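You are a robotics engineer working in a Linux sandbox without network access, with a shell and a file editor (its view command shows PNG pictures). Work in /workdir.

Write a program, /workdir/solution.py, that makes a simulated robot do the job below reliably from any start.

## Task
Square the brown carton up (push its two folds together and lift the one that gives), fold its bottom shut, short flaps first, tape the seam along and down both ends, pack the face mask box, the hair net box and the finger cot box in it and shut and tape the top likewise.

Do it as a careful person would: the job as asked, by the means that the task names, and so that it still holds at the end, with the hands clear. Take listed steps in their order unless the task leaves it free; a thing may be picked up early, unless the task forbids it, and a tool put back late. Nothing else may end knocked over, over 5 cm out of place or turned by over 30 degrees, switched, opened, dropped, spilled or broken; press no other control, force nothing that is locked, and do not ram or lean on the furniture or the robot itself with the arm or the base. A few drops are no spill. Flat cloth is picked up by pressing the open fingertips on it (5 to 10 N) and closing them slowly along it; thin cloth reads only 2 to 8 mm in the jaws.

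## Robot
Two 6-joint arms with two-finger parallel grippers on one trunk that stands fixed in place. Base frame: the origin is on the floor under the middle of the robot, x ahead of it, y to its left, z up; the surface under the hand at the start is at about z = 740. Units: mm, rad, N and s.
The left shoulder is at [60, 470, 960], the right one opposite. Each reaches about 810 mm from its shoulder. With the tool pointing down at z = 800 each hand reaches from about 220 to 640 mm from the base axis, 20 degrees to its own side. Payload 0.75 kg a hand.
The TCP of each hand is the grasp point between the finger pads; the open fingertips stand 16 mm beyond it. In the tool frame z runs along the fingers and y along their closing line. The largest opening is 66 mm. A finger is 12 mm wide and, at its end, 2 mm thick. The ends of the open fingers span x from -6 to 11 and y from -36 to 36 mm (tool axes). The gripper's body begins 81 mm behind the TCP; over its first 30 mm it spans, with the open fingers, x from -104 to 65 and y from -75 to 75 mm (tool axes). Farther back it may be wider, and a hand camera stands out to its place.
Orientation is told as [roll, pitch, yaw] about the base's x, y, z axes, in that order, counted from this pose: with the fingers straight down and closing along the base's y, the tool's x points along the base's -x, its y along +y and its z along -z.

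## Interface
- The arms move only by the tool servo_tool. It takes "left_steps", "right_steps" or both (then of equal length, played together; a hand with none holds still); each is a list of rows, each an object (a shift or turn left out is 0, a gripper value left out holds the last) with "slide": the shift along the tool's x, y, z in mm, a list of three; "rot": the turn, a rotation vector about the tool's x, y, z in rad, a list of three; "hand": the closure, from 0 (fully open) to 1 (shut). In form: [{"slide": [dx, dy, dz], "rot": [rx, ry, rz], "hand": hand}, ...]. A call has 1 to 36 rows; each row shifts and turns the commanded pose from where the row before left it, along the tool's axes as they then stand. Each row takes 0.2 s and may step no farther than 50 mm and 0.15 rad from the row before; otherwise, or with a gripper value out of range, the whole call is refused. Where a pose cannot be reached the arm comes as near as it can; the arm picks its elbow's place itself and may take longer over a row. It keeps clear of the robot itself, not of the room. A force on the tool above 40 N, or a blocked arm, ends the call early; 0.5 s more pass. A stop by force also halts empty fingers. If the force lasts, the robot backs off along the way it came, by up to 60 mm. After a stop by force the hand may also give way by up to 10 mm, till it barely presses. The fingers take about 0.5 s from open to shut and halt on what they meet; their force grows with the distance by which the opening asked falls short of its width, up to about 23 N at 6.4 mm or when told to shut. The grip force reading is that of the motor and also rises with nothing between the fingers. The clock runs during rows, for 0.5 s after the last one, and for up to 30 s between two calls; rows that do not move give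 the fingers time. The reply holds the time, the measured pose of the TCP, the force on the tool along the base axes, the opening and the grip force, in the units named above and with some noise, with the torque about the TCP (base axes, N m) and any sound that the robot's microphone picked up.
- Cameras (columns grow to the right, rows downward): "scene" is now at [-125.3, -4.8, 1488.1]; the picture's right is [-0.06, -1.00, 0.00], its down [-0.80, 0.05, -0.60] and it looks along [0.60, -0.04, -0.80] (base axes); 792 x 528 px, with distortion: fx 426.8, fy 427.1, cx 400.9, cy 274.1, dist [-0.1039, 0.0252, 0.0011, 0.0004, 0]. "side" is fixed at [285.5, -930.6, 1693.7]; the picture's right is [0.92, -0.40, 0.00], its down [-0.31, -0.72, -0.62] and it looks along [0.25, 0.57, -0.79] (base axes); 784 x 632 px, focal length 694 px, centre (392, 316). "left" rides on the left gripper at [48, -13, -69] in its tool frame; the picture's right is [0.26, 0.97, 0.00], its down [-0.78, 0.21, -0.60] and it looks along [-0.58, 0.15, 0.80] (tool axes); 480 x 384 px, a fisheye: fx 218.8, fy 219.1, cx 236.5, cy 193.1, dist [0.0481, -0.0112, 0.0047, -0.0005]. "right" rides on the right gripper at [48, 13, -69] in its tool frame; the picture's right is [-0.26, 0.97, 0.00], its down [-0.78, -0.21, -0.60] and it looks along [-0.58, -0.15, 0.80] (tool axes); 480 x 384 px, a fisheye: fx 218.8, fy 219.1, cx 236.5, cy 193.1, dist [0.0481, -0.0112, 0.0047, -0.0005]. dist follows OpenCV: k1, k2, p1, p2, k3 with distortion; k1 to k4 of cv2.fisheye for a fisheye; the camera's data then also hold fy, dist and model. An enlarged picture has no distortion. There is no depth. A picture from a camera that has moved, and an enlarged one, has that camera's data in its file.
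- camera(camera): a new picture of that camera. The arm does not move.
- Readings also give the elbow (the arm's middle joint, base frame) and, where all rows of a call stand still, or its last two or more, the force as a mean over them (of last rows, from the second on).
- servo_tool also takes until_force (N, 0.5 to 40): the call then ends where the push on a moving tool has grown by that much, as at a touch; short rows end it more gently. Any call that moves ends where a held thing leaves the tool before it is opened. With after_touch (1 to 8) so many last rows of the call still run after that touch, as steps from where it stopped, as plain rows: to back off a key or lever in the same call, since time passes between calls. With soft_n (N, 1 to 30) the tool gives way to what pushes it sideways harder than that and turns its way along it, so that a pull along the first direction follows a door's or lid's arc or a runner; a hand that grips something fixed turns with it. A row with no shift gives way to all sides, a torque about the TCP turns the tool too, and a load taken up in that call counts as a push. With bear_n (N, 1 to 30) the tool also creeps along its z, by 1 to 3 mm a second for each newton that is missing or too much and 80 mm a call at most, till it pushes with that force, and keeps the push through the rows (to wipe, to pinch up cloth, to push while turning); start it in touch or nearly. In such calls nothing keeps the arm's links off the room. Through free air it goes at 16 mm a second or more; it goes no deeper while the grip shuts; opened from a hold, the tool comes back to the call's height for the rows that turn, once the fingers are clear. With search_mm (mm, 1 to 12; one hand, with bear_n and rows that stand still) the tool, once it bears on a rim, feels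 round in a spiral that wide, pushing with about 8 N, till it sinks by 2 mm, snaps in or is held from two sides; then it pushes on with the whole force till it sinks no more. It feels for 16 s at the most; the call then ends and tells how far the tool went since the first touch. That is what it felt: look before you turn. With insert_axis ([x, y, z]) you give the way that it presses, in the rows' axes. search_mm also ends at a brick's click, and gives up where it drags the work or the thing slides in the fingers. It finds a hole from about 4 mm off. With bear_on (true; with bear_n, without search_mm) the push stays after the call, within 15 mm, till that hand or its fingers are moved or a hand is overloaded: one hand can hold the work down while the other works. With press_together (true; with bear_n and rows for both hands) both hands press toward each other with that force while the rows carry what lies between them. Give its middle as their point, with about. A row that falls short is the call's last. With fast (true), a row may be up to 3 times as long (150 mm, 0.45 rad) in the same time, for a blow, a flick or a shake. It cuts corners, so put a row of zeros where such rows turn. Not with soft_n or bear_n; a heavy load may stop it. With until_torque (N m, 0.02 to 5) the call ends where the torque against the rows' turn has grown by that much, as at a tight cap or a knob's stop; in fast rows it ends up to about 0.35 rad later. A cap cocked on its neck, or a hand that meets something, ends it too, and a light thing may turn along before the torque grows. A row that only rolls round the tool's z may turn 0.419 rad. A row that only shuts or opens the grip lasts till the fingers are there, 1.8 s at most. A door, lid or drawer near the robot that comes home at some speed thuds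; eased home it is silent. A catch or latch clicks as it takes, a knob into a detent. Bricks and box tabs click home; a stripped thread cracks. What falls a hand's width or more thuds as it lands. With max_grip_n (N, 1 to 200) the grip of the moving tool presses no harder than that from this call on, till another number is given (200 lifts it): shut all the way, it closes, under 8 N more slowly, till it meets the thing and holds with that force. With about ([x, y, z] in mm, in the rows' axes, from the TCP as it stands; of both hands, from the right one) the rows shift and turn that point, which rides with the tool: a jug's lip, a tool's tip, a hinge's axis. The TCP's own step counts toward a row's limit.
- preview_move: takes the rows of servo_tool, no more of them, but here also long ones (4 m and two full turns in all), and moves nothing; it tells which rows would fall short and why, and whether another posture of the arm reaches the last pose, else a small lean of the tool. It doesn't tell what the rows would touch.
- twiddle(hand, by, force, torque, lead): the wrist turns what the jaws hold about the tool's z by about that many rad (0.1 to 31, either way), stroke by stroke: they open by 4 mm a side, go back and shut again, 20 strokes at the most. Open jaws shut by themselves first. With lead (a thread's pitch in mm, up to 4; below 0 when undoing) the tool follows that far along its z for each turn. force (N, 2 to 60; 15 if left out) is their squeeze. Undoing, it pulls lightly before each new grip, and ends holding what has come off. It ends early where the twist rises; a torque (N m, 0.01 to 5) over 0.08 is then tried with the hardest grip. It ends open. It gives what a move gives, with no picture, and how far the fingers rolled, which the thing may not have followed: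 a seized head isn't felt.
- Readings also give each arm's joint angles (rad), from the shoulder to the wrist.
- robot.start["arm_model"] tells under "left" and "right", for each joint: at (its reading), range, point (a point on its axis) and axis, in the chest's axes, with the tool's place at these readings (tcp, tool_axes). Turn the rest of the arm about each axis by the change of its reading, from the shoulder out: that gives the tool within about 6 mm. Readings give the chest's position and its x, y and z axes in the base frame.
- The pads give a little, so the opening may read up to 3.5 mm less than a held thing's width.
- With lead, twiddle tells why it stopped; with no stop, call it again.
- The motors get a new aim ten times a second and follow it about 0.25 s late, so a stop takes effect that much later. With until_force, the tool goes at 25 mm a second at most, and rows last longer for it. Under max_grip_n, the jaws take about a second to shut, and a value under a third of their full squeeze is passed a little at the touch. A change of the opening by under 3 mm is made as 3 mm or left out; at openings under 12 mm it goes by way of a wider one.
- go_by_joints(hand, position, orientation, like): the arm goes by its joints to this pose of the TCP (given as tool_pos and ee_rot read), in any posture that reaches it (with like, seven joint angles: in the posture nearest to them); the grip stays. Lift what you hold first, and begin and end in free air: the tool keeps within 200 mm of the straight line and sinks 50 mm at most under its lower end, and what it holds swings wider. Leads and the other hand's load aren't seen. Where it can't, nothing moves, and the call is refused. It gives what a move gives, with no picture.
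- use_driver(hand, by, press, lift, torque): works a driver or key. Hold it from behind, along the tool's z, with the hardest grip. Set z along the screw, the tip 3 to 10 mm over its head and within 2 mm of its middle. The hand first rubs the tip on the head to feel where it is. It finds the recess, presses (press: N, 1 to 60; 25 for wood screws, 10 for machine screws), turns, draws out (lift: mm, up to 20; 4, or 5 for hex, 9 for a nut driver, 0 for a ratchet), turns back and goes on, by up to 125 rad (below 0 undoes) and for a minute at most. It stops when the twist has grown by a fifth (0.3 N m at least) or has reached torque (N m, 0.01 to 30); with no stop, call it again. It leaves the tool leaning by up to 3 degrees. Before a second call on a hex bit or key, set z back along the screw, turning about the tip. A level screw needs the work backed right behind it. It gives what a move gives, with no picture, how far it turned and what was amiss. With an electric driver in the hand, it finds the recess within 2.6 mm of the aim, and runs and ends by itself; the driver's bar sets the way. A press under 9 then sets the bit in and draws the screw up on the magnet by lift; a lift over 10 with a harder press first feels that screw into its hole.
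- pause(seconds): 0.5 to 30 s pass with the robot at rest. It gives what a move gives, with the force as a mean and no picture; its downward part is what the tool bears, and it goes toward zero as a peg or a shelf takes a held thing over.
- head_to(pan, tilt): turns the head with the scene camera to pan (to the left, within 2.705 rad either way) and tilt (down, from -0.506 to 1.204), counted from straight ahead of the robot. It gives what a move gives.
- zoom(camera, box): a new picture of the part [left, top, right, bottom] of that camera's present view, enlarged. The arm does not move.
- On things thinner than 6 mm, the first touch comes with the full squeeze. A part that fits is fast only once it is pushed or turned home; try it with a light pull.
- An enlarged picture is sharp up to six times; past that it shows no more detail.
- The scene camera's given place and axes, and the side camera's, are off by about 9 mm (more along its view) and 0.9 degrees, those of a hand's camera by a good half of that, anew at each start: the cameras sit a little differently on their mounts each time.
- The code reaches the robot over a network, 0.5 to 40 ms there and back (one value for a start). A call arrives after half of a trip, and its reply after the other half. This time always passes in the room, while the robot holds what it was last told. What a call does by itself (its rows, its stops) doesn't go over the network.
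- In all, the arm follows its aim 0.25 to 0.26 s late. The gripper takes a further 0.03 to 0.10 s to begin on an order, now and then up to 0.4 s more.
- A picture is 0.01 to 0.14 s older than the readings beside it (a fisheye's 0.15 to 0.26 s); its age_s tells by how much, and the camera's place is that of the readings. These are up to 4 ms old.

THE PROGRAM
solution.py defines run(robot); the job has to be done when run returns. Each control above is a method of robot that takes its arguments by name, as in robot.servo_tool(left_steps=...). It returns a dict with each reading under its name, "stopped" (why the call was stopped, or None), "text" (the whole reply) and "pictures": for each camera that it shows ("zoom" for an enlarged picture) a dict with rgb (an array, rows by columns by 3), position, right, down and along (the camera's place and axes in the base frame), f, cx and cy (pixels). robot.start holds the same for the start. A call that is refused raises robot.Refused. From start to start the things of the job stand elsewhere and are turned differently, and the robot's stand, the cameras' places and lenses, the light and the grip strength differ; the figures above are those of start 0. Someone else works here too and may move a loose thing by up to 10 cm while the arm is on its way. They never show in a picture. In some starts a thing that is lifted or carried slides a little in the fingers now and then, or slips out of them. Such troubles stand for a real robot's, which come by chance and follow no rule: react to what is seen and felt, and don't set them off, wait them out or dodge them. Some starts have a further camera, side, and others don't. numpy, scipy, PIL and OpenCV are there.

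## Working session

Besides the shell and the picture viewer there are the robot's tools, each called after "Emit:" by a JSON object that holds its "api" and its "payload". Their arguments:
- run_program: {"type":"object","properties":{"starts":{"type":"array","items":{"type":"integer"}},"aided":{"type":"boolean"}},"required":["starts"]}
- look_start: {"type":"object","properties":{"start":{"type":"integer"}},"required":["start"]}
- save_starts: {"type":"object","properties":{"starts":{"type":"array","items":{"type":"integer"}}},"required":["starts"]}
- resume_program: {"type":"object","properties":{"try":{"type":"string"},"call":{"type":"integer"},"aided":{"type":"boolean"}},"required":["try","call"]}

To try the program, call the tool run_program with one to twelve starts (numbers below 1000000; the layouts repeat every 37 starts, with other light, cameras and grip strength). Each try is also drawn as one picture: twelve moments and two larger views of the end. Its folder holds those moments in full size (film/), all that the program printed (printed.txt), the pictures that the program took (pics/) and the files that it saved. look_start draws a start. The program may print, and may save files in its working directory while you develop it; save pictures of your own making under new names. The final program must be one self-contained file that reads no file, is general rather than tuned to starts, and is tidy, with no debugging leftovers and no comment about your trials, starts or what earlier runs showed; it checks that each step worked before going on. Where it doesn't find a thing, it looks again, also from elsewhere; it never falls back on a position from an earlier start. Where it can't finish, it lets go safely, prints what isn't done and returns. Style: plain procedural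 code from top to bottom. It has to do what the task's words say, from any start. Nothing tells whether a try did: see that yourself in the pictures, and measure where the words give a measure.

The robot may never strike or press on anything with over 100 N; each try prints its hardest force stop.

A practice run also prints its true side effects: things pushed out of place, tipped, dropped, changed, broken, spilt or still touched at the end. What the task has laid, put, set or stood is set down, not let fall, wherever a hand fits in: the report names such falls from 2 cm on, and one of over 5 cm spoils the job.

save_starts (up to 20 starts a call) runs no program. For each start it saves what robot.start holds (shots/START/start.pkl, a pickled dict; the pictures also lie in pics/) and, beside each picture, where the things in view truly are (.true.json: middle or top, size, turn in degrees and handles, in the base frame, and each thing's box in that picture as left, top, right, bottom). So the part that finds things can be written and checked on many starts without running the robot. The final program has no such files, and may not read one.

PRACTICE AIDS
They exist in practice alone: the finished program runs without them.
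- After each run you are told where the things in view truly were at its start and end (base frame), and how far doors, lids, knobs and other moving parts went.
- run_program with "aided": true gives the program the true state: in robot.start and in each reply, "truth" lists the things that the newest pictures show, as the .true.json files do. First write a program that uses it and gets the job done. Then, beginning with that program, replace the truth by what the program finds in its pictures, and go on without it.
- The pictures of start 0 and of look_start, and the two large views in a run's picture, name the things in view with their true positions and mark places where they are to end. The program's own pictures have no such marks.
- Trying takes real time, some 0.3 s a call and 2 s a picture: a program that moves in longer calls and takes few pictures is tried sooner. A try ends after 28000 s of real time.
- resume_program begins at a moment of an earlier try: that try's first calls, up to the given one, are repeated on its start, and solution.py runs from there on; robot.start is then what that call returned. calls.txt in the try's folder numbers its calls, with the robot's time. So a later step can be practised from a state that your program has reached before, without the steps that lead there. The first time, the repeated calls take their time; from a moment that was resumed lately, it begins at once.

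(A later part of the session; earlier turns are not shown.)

```bash
cd /workdir; ls; ls runs | tail -30; wc -l dev/*.py
```

```text
__pycache__
dev
mk.sh
pics
runs
shots
solution.py
start0
tools
view
082_start11
082_start12
082_start20
082_start25
082_start3
083_start25
084_start0
084_start1
084_start10
084_start11
084_start12
084_start17
084_start19
084_start20
084_start21
084_start3
084_start35
084_start5
085_start10
085_start12
085_start17
085_start19
085_start20
085_start21
085_start26
085_start3
085_start31
085_start35
085_start5
085_start8
    93 dev/aid.py
   516 dev/base.py
   225 dev/base_v1.py
   299 dev/base_v2.py
    60 dev/c1.py
    64 dev/cal.py
    37 dev/cam_old.py
   233 dev/dbg.py
   125 dev/dbg_v2.py
    20 dev/e1.py
    36 dev/e10.py
    60 dev/e11.py
    42 dev/e12.py
    35 dev/e13.py
    27 dev/e14.py
    23 dev/e15.py
    35 dev/e16.py
    26 dev/e17.py
    42 dev/e18.py
    25 dev/e19.py
    33 dev/e2.py
    33 dev/e20.py
    48 dev/e21.py
    37 dev/e22.py
    44 dev/e23.py
    19 dev/e24.py
    33 dev/e25.py
    19 dev/e26.py
    14 dev/e27.py
    16 dev/e28.py
    18 dev/e29.py
    25 dev/e3.py
    59 dev/e30.py
    27 dev/e4.py
    22 dev/e5.py
    20 dev/e6.py
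    18 dev/e7.py
    22 dev/e8.py
    38 dev/e9.py
   209 dev/f.py
   121 dev/fit0.py
    34 dev/gun0.py
   323 dev/s1.py
   133 dev/s1_old.py
   115 dev/s2.py
   272 dev/s3.py
   199 dev/s4.py
    56 dev/t1.py
    23 dev/t2.py
   205 dev/v.py
   174 dev/v_area.py
  4432 total
```

```bash
cd /workdir; for s in 3 17; do echo "== $s"; ls runs/085_start$s | head -30; tail -15 runs/085_start$s/printed.txt | cut -c1-300; tail -8 runs/085_start$s/calls.txt | cut -c1-200; done
```

```text
== 3
calls.txt
film
film.png
ov_008_carton.jpg
ov_043_carton.jpg
ov_045_tape.jpg
ov_047_face.jpg
ov_049_hair.jpg
ov_051_finger.jpg
ov_052_tray.jpg
ov_055_carton.jpg
ov_058_carton.jpg
ov_067_carton.jpg
ov_070_carton.jpg
ov_073_carton.jpg
ov_083_carton.jpg
ov_085_carton.jpg
ov_121_carton.jpg
pics
printed.txt
solution.py
115 232.0 s servo_tool
116 232.0 s camera
117 234.6 s servo_tool
118 234.6 s camera
119 237.7 s servo_tool
120 237.7 s zoom
121 237.8 s zoom
122 245.6 s zoom
== 17
calls.txt
film
film.png
ov_008_carton.jpg
ov_043_carton.jpg
ov_045_tape.jpg
ov_047_face.jpg
ov_049_hair.jpg
ov_051_finger.jpg
ov_052_tray.jpg
ov_055_carton.jpg
ov_058_carton.jpg
ov_067_carton.jpg
ov_069_carton.jpg
ov_103_carton.jpg
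ov_105_tape.jpg
pics
printed.txt
solution.py
99 188.2 s servo_tool
100 188.2 s camera
101 194.4 s servo_tool
102 194.4 s zoom
103 194.6 s zoom
104 202.8 s zoom
105 202.9 s zoom
106 203.1 s zoom
```

```bash
cd /workdir; cat dev/base.py
```

```text
import math
import numpy as np
import cv2
from scipy.spatial.transform import Rotation
from scipy.optimize import least_squares
from scipy.sparse.csgraph import shortest_path

S = {}
HANDS = ('left', 'right')
SIDE = {'left': 1.0, 'right': -1.0}
DOWN = np.diag([-1.0, 1.0, -1.0])
X, Y, Z = np.eye(3)
NOTHING = np.zeros(3)
TABLE, UPRIGHT, BOTTOM_UP = 740.0, 793.0, 876.0
LIMITS = np.array([[-3.054, 3.054], [-1.815, 1.221], [0.035, 2.82], [-3.054, 3.054], [-1.832, 2.199], [-3.054, 3.054]])
GIVE = np.array([0.0, 2.6, 3.0, 12.0, 11.0, 12.0]) / 1000
SOFT = np.array([11.5, 3.5, 5.0, 12.0, 10.0, 20.0]) / 1000
DRAG = np.array([1.5, 6.0, 5.0, 1.5, 1.5, 3.0]) / 1000


class Failed(Exception):
    pass


# ---------------------------------------------------------------- geometry

def vec(*a):
    return np.array(a, float)


def cos(deg):
    return math.cos(math.radians(deg))


def sin(deg):
    return math.sin(math.radians(deg))


def heading(deg):
    return vec(cos(deg), sin(deg), 0)


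def azimuth(v):
    return math.degrees(math.atan2(v[1], v[0]))


def unit(v):
    v = np.asarray(v, float)
    return v / np.linalg.norm(v)


def rotm(v):
    return cv2.Rodrigues(np.asarray(v, float))[0]


def rotv(R):
    return Rotation.from_matrix(R).as_rotvec()


def turn(axis, deg):
    return rotm(unit(axis) * math.radians(deg))


def frame(z, y=None, x=None):
    """Tool axes with the fingers along z, and y or x as near to the given direction as can be."""
    z = unit(z)
    x = unit(np.cross(y, z)) if y is not None else unit(x - z * np.dot(x, z))
    return np.column_stack([x, np.cross(z, x), z])


def lean(n, deg):
    """Tool axes leaning back toward the level direction n, with the jaws closing across it and the camera below."""
    return frame(-n * sin(deg) - Z * cos(deg), x=n * cos(deg) - Z * sin(deg))


def shifted(pose, d):
    return pose[0] + d, pose[1]


def backed(pose, mm):
    return shifted(pose, -pose[1][:, 2] * mm)


def homeward(hand, p):
    """The level direction from p to a shoulder."""
    return unit(vec(60 - p[0], 470 * SIDE[hand] - p[1], 0))


def reaching(hand, p, deg):
    """The pose with the fingertips at p and the hand leaning back toward its shoulder."""
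    return tip(p, lean(homeward(hand, p), deg))


def in_line(hand, p, y):
    """The pose with the fingertips at p, closing along y, and in the arm's upright plane, so that the forearm need not roll."""
    at = p, None
    for _ in range(2):
        z = np.cross(y, np.cross(Z, homeward(hand, at[0])))
        at = tip(p, frame(-z * np.sign(z[2]), y=y))
    return at


def slab(centre, axes, half):
    """A block: its middle, its three axes as rows and its half sizes."""
    return np.asarray(centre, float), np.asarray(axes, float), np.asarray(half, float)


def upright(centre, d, half):
    return slab(centre, [d, np.cross(Z, d), Z], half)


def between(a, b, t):
    return a[0] + (b[0] - a[0]) * t, a[1] @ rotm(rotv(a[1].T @ b[1]) * t)


def rows_needed(a, b, step, spin):
    return max(1, math.ceil(max(np.linalg.norm(b[0] - a[0]) / step, np.linalg.norm(rotv(a[1].T @ b[1])) / spin) - 1e-6))


def tip(p, R, off=(2.5, 0, 16)):
    """The pose that puts a point of the tool, by default the fingertips' middle, at p."""
    return np.asarray(p, float) - R @ np.array(off, float), R


# ---------------------------------------------------------------- the arms' kinematics

def arm_points(hand, q):
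    """Shoulder, elbow, wrist, TCP, tool axes and joint axes for six joint angles."""
    s = -SIDE[hand]
    shoulder = vec(60, 470 * SIDE[hand], 960)
    upper = rotm(Z * s * q[0]) @ rotm(Y * q[1])
    elbow = shoulder + upper @ vec(59.55, 0, 300)
    fore = upper @ rotm(Y * (q[2] - math.pi / 2))
    wrist = elbow + fore[:, 0] * 300
    bent = fore @ rotm(X * s * q[3]) @ rotm(Y * q[4])
    R = bent @ rotm(X * s * q[5])
    tool = np.column_stack([-R[:, 2], R[:, 1], R[:, 0]])
    axes = np.array([Z * s, upper[:, 1], upper[:, 1], fore[:, 0] * s, bent[:, 1], bent[:, 0] * s])
    return shoulder, elbow, wrist, wrist + 199.8 * tool[:, 2], tool, axes


def tool_at(hand, q):
    return arm_points(hand, q)[3:5]


def arm_joints(hand, p, R, like=None):
    """Joint angles for a pose, with the elbow up and the wrist nearest to like; None if out of reach."""
    s = -SIDE[hand]
    w = p - 199.8 * R[:, 2] - vec(60, 470 * SIDE[hand], 960)
    az, r = math.atan2(w[1], w[0]), math.hypot(w[0], w[1])
    d, a = np.linalg.norm(w), 305.85
    if not 60 < d < a + 300:
        return None
    q1 = math.atan2(r, w[2]) - math.acos((a * a + d * d - 300 ** 2) / (2 * a * d)) - 0.19595
    q2 = math.pi - math.acos((a * a + 300 ** 2 - d * d) / (2 * a * 300)) + 0.19595
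    M = (rotm(Z * az) @ rotm(Y * (q1 + q2 - math.pi / 2))).T @ np.column_stack([R[:, 2], R[:, 1], -R[:, 0]])
    q4 = math.acos(np.clip(M[0, 0], -1, 1))
    both = [vec(s * az, q1, q2, s * math.atan2(k * M[1, 0], -k * M[2, 0]), k * q4, s * math.atan2(k * M[0, 1], k * M[0, 2])) for k in (1, -1)]
    q = both[0] if like is None else min(both, key=lambda q: np.abs(q - like).sum())
    if like is not None and q4 < 0.03 and abs(like[4]) < 1:
        q[3:] = like[3], q[4] * math.cos(q[3] - like[3]), like[5] + (q[3] + q[5] - like[3] - like[5] + math.pi) % (2 * math.pi) - math.pi
    return q


def margin(q):
    """How far, in rad, the joints are from their limits and the arm from its full stretch."""
    return -9.0 if q is None else min((q - LIMITS[:, 0]).min(), (LIMITS[:, 1] - q).min(), q[2] - 0.25)


def in_reach(hand, pose):
    """The pose, leant toward the shoulder about the tool's working point, by 15 degrees at most, if the arm needs that to get there."""
    p, R = pose
    point = p + R @ S['point'][hand]
    for _ in range(50):
        q = arm_joints(hand, p, R)
        if q is not None and q[2] > 0.48 and q[1] < 1.16:
            break
        M = turn(np.cross(p - 199.8 * R[:, 2] - point, vec(60, 470 * SIDE[hand], 960) - point), 0.3)
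        p, R = point + M @ (p - point), M @ R
    return p, R


def easy(hand, pose):
    """The joint angles for a pose with the least twist in the wrist."""
    both = [arm_joints(hand, *in_reach(hand, pose), vec(0, 0, 0, 0, k * 9, 0)) for k in (1, -1)]
    if both[0] is None:
        raise Failed('the %s hand cannot reach %s' % (hand, np.round(pose[0])))
    return min(both, key=lambda q: abs(q[3]) + abs(q[5]) + 9 * (margin(q) < 0))


def slack(hand, poses):
    """The least margin along a row of poses, also from a straight wrist, and the joint angles, for the better wrist posture."""
    best, poses = (-9.0, []), [in_reach(hand, pose) for pose in poses]
    for k in (9, -9):
        way = [vec(0, 0, 0, 0, k, 0)]
        for pose in poses:
            way.append(arm_joints(hand, *pose, way[-1]))
            if way[-1] is None:
                return best
        way = np.unwrap(way[1:], axis=0)
        bend = way[:, 4] * np.exp(1j * way[:, 3])
        least = min(*map(margin, way), np.abs(np.linspace(bend, np.r_[bend[1:], bend[-1]], 9)).min())
        if least > best[0]:
            best = (least, way)
    return best


def sag(hand, q):
    """How far the soft joints give under the weight of the arm and its load."""
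    shoulder, elbow, wrist, p, R, axes = arm_points(hand, q)
    mass, centre = S['load'][hand]
    weights = [(0.8, shoulder * 0.3 + elbow * 0.7, 1), (0.73, elbow * 0.45 + wrist * 0.55, 2), (0.12, wrist + R[:, 2] * 45, 4),
               (0.6, p + R @ vec(-10, 0, -100), 5), (mass, p + R @ centre, 5)]
    torque = np.zeros(6)
    for m, c, last in weights:
        arms = c - np.array([shoulder, shoulder, elbow, wrist, wrist, wrist])
        torque[:last + 1] += (m * 0.00981 * (arms[:, 0] * axes[:, 1] - arms[:, 1] * axes[:, 0]))[:last + 1]
    return GIVE * torque


def strain(hand, q, push):
    """How far beyond its place the arm must be aimed for the fingertips to push with a force."""
    shoulder, elbow, wrist, p, R, axes = arm_points(hand, q)
    arms = p + R @ S['point'][hand] - np.array([shoulder, shoulder, elbow, wrist, wrist, wrist])
    return SOFT * (np.cross(arms, push) * axes).sum(1) / 1000


# ---------------------------------------------------------------- readings and motion

def take(reply):
    if 'left_tool_pos' in reply:
        S['last'] = reply
    S['heard'] += reply.get('heard', '').split(', ')
    log_reply(reply)
    return reply


def read_pose(hand):
    r = S['last']
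    return np.array(r[hand + '_tool_pos'], float), Rotation.from_euler('xyz', r[hand + '_ee_rot']).as_matrix() @ DOWN


def joints(hand):
    """The true joint angles: the readings with their calibrated offsets."""
    return np.delete(np.array(S['last'][hand + '_joint angles'], float), 2) + S['bias'][hand]


def pose(hand):
    return tool_at(hand, joints(hand))


def force(hand):
    return np.array(S['last'][hand + '_wrist_force'], float)


def width(hand):
    return S['last'][hand + '_grip_width']


def aim(hand):
    return tool_at(hand, S['q'][hand])


def lag(hand):
    """How far a hand's working point is behind its aim."""
    (p, R), (p2, R2) = pose(hand), aim(hand)
    return p2 - p + (R2 - R) @ S['point'][hand]


def resync(*hands):
    """Takes the arms' present places as their aims, as the servo does after a stop."""
    for h in hands:
        S['q'][h], S['sent'][h], S['lead'][h], S['push'][h] = joints(h), read_pose(h), np.zeros(6), np.zeros(3)


def begin(robot):
    S.update(robot=robot, last=robot.start, heard=[], things=dict(FIXED), loose=set(HANDS), scene=np.zeros(6), fallen=set())
    for key in ('q', 'sent', 'lead', 'push', 'bias', 'mount', 'load', 'point', 'held', 'white', 'place', 'size', 'packed'):
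        S[key] = {}
    for h in HANDS:
        S['bias'][h], S['mount'][h] = np.zeros(6), np.zeros(6)
        unload(h)
        resync(h)


def holding(hand):
    return len(S['held'][hand]) > 0


def unload(hand):
    S['load'][hand], S['point'][hand], S['held'][hand] = (0.0, np.zeros(3)), Z * 16, np.zeros((0, 4))


def jump(hand, q):
    """Goes by the joints to true joint angles, which also ties the servo's aim to ours."""
    order = q - S['bias'][hand] - sag(hand, q)
    p, R = tool_at(hand, order)
    rpy = Rotation.from_matrix(R @ DOWN).as_euler('xyz')
    try:
        reply = take(S['robot'].go_by_joints(hand=hand, position=p.tolist(), orientation=rpy.tolist(), like=np.insert(order, 2, 0).tolist()))
    except S['robot'].Refused as why:
        raise Failed('a move was refused: %s' % why)
    resync(*HANDS if reply['stopped'] else [hand])
    if reply['stopped']:
        raise Failed('a move was stopped: ' + reply['stopped'])
    S['q'][hand], S['sent'][hand], S['loose'] = arm_joints(hand, *tool_at(hand, q), joints(hand)), (p, R), S['loose'] - {hand}


def drive(ways, grip=None, push=None, **options):
    """Plays equally long lists of true joint angles, allowing for offsets, sag and friction."""
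    orders = {}
    for h, way in ways.items():
        orders[h] = [S['sent'][h]]
        pushes = np.linspace(S['push'][h], (push or {}).get(h, S['push'][h]), len(way) + 1)[1:]
        for q, S['push'][h] in zip(way, pushes):
            change = q - S['q'][h]
            limit = np.maximum(DRAG, np.abs(S['lead'][h]) - 0.2 * np.abs(change).max())
            S['lead'][h], S['q'][h] = np.clip(S['lead'][h] + 2 * change, -limit, limit), q
            orders[h].append(tool_at(h, q - S['bias'][h] - sag(h, q) + strain(h, q, S['push'][h]) + S['lead'][h]))
    rows = {h: [] for h in ways}
    for k in range(len(next(iter(ways.values())))):
        n = max(rows_needed(o[k], o[k + 1], 49, 0.148) for o in orders.values())
        for h, o in orders.items():
            for i in range(n):
                (p, R), (p2, R2) = between(o[k], o[k + 1], i / n), between(o[k], o[k + 1], (i + 1) / n)
                rows[h].append({'slide': (R.T @ (p2 - p)).tolist(), 'rot': rotv(R.T @ R2).tolist()})
    for h in ways:
        S['sent'][h] = orders[h][-1]
        if grip and h in grip:
            rows[h][0]['hand'] = float(np.clip(1 - grip[h] / 66, 0, 1))
    total = len(next(iter(rows.values())))
    size = math.ceil(total / math.ceil(total / 36))
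    for first in range(0, total, size):
        reply = take(S['robot'].servo_tool(**{h + '_steps': r[first:first + size] for h, r in rows.items()}, **options))
        if reply['stopped']:
            resync(*HANDS)
            raise Failed('a move was stopped: ' + reply['stopped'])
        S['loose'] |= {h for h in ways if h + ' hand out of reach' in reply['text']}
    for h in ways:
        if rows_needed(read_pose(h), S['sent'][h], 110, 0.4) > 1:
            resync(h)
            S['loose'].add(h)
            raise Failed('the %s arm fell short' % h)
        if abs(joints(h)[3] - S['q'][h][3]) > 1.6:
            S['q'][h] = arm_joints(h, *aim(h), joints(h))


def move(left=None, right=None, step=35, spin=0.13, rest=0, **options):
    """Takes the hands along straight lines through lists of poses (p, R), in step with each other."""
    goals = {h: [in_reach(h, p) for p in w] for h, w in (('left', left), ('right', right)) if w is not None}
    at = {h: aim(h) for h in goals}
    ways = {h: [S['q'][h]] for h in goals}
    for k in range(max(len(w) for w in goals.values())):
        to = {h: w[min(k, len(w) - 1)] for h, w in goals.items()}
        n = max(rows_needed(at[h], to[h], step, spin) for h in goals)
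        for h in goals:
            for i in range(n):
                q = arm_joints(h, *between(at[h], to[h], (i + 1) / n), ways[h][-1])
                if margin(q) < 0 or abs(q[5] - ways[h][-1][5]) > 4:
                    raise Failed('the %s hand cannot reach %s' % (h, np.round(to[h][0])) + ' %s %s' % (ways[h][-1].round(2), q))
                ways[h].append(q)
        at = to
    drive({h: w[1:] + w[-1:] * rest for h, w in ways.items()}, **options)


def go(hand, *poses, grip=None, push=None, **options):
    move(**{hand: poses}, grip=None if grip is None else {hand: grip}, push=None if push is None else {hand: push}, **options)


def glide(left=None, right=None, pace=0.09, rest=0, **options):
    """Takes the arms along straight lines in joint space through lists of joint angles."""
    goals = {h: list(w) for h, w in (('left', left), ('right', right)) if w is not None}
    ways = {h: [S['q'][h]] for h in goals}
    for k in range(max(len(w) for w in goals.values())):
        legs = {h: (ways[h][-1], w[min(k, len(w) - 1)]) for h, w in goals.items()}
        n = max(1, math.ceil(max(np.abs((b - a) * vec(1, 1, 1, 0.7, 0.8, 0.7)).max() for a, b in legs.values()) / pace))
        for h, (a, b) in legs.items():
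            ways[h] += [a + (b - a) * (i + 1) / n for i in range(n)]
    drive({h: w[1:] + w[-1:] * rest for h, w in ways.items()}, **options)


def jaws(hand, opening, **options):
    drive({hand: [S['q'][hand]]}, grip={hand: opening}, **options)


def settle(*hands, within=1.5):
    """Nudges free hands till they rest where they are aimed."""
    for _ in range(4):
        off = [h for h in hands if np.linalg.norm(pose(h)[0] - aim(h)[0]) > within]
        if not off:
            return
        for h in off:
            S['lead'][h] = np.clip(S['lead'][h] + np.clip(arm_joints(h, *aim(h), joints(h)) - joints(h), -0.02, 0.02) * 0.9, -0.035, 0.035)
        drive({h: [S['q'][h]] * 2 for h in off})


# ---------------------------------------------------------------- free ways

FIXED = {'table': upright((500, 0, TABLE - 100), X, (900, 1500, 100)), 'stand': upright((-100, 0, 700), X, (245, 700, 165)),
         'mast': upright((-200, 0, 1200), X, (150, 90, 500)), 'back': upright((900, -300, 800), X, (190, 700, 170))}
FINGER = vec((2.5, 1, 11, 6), (2.5, 5, -4, 10), (2, 11, -30, 19), (2, 6, -58, 24))
GRIPPER = vec(*[(0, y, -93, 21) for y in (-57, -20, 20, 57)], (-52, 0, -120, 27), (-90, 0, -120, 27), (46, -13, -86, 21), (46, 13, -86, 21),
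              (0, 0, -135, 35), (0, 0, -170, 35), *[(x, y, -88, 11) for x in (-12, 12) for y in (-67, 67)])


def balls(hand, q, opening=None, held=True):
    """Rows of x, y, z and radius that cover an arm, its gripper and what it holds."""
    shoulder, elbow, wrist, p, R, _ = arm_points(hand, q)
    finger = FINGER + vec(0, (width(hand) if opening is None else opening) / 2, 0, 0)
    tool = np.vstack([finger, finger * vec(1, -1, 1, 1), GRIPPER, S['held'][hand][:None if held else 0]])
    tool[:, :3] = p + tool[:, :3] @ R.T
    fore = np.linspace(np.r_[wrist, 36], np.r_[elbow, 45], 7)
    return np.vstack([tool, fore, np.linspace(np.r_[shoulder * 0.4 + elbow * 0.6, 50], np.r_[shoulder - Z * 10, 65], 3)])


def gap_to(B, blocks):
    """The least distance between balls and blocks."""
    C, A, H = (np.array(v) for v in zip(*blocks))
    out = np.abs(np.einsum('mij,nmj->nmi', A, B[:, None, :3] - C)) - H
    return (np.linalg.norm(np.maximum(out, 0), axis=2) + np.minimum(out.max(2), 0) - B[:, 3:]).min()


def gap_between(A, B):
    return (np.linalg.norm(A[:, None, :3] - B[:, :3], axis=2) - A[:, 3:] - B[:, 3]).min()


def clearance(B, there):
    """How far an arm's balls are from the things, from the other arm's balls, and its hand from its own shoulder."""
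    return min(gap_to(B[:-2], list(S['things'].values())), gap_between(B, there), gap_between(B[:-10], B[-3:]))


def ease(hand, poses, opening=60, ignore=('carton', 'table')):
    """How comfortably an arm passes through poses, from 0 (at a joint's limit, or touching something) to 1; and its first joint angles."""
    least, way = slack(hand, poses)
    if least < 0:
        return least, None
    B = np.array([balls(hand, q, opening)[:-3] for q in way])
    gap = gap_to(np.vstack(B), [block for name, block in S['things'].items() if name not in ignore])
    return min(1, least / 0.2, (gap + 4) / 24, (B[:, 8:, 2] - B[:, 8:, 3] - TABLE).min() / 15), way[0]


def free_way(hand, goal):
    """Joint angles through which the arm gets to its goal clear of the things and of the other arm."""
    other = HANDS[hand == 'left']
    there, rng = balls(other, S['q'][other]), np.random.default_rng(0)
    ends = [S['q'][hand], goal]
    end_balls = [balls(hand, q) for q in ends]
    end_gaps = [clearance(B, there) for B in end_balls]

    def free(q):
        B = balls(hand, q)
        return clearance(B, there) > min([30] + [g - 3 + 0.15 * np.abs(B - E).max() for g, E in zip(end_gaps, end_balls)])

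    nodes = list(ends)
    for q in ends:
        for back, up in ((60, 0), (0, 60), (120, 30), (60, 120), (0, 200), (140, 140)):
            nodes.append(arm_joints(hand, *shifted(backed(tool_at(hand, q), back), Z * up), q))
    for spread in (0, 0.25, 0.5, 0.8):
        nodes += [ends[0] + (goal - ends[0]) * rng.random() + (rng.normal(0, 1, 6) - vec(0, 1, 0, 0, 0, 0)) * spread for _ in range(40 * bool(spread))]
        nodes = ends + [q for q in nodes[2:] if margin(q) > 0 and free(q)]
        cost = np.linalg.norm((np.array(nodes)[:, None] - nodes) * vec(1, 1, 1, 0.5, 0.6, 0.4), axis=2) + 0.15
        passed = set()
        for _ in range(300):
            before = shortest_path(cost, indices=0, return_predecessors=True)[1]
            if before[1] < 0:
                break
            way = [1]
            while way[0]:
                way.insert(0, before[way[0]])
            for i, j in set(zip(way, way[1:])) - passed:
                between_them = np.linspace(nodes[i], nodes[j], int(np.abs(nodes[i] - nodes[j]).max() / 0.04) + 3)[1:-1]
                if not all(free(q) for q in rng.permutation(between_them)):
                    cost[i, j] = cost[j, i] = 0
                    break
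                passed.add((i, j))
            else:
                return [nodes[i] for i in way[1:]]
    raise Failed('no free way for the %s arm' % hand)


def travel(hand, to, grip=None, pace=0.1, rest=0):
    """Takes a hand through free air to a pose or to joint angles. The stretch where the wrist is straight is left to the joints."""
    def along(way, rest=0):
        glide(**{hand: way}, pace=pace, rest=rest, grip=None if grip is None else {hand: grip}, push={hand: NOTHING})

    goal, way = easy(hand, to) if isinstance(to, tuple) else to, []
    if hand in S['loose']:
        jump(hand, joints(hand))
    nodes = [S['q'][hand]] + free_way(hand, goal)
    for a, b in zip(nodes, nodes[1:]):
        straight = [q for q in np.linspace(a, b, 60) if abs(q[4]) < 0.2]
        if straight:
            along(way + straight[:1])
            for q in np.linspace(straight[0], straight[-1], int(np.abs(straight[-1] - straight[0]).max() / 0.7) + 2)[1:]:
                jump(hand, q)
            way = []
        way.append(b)
    along(way, rest)
    if np.abs(joints(hand) - goal).max() > 0.25 or hand in S['loose']:
        jump(hand, goal)


def enter(hand, poses, **options):
    """Takes a hand to the first of some poses, in the posture from which it best gets through the others."""
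    least, way = slack(hand, poses)
    if least < 0:
        raise Failed('the %s hand cannot reach %s' % (hand, np.round(poses[0][0])))
    travel(hand, way[0], **options)


def park(*hands):
    """Takes hands to the side, out of the scene camera's view."""
    for h in hands:
        goal = easy(h, reaching(h, vec(340, 560 * SIDE[h], 1060), 0))
        if np.abs(goal - S['q'][h]).max() > 0.15:
            travel(h, goal, pace=0.12)
```

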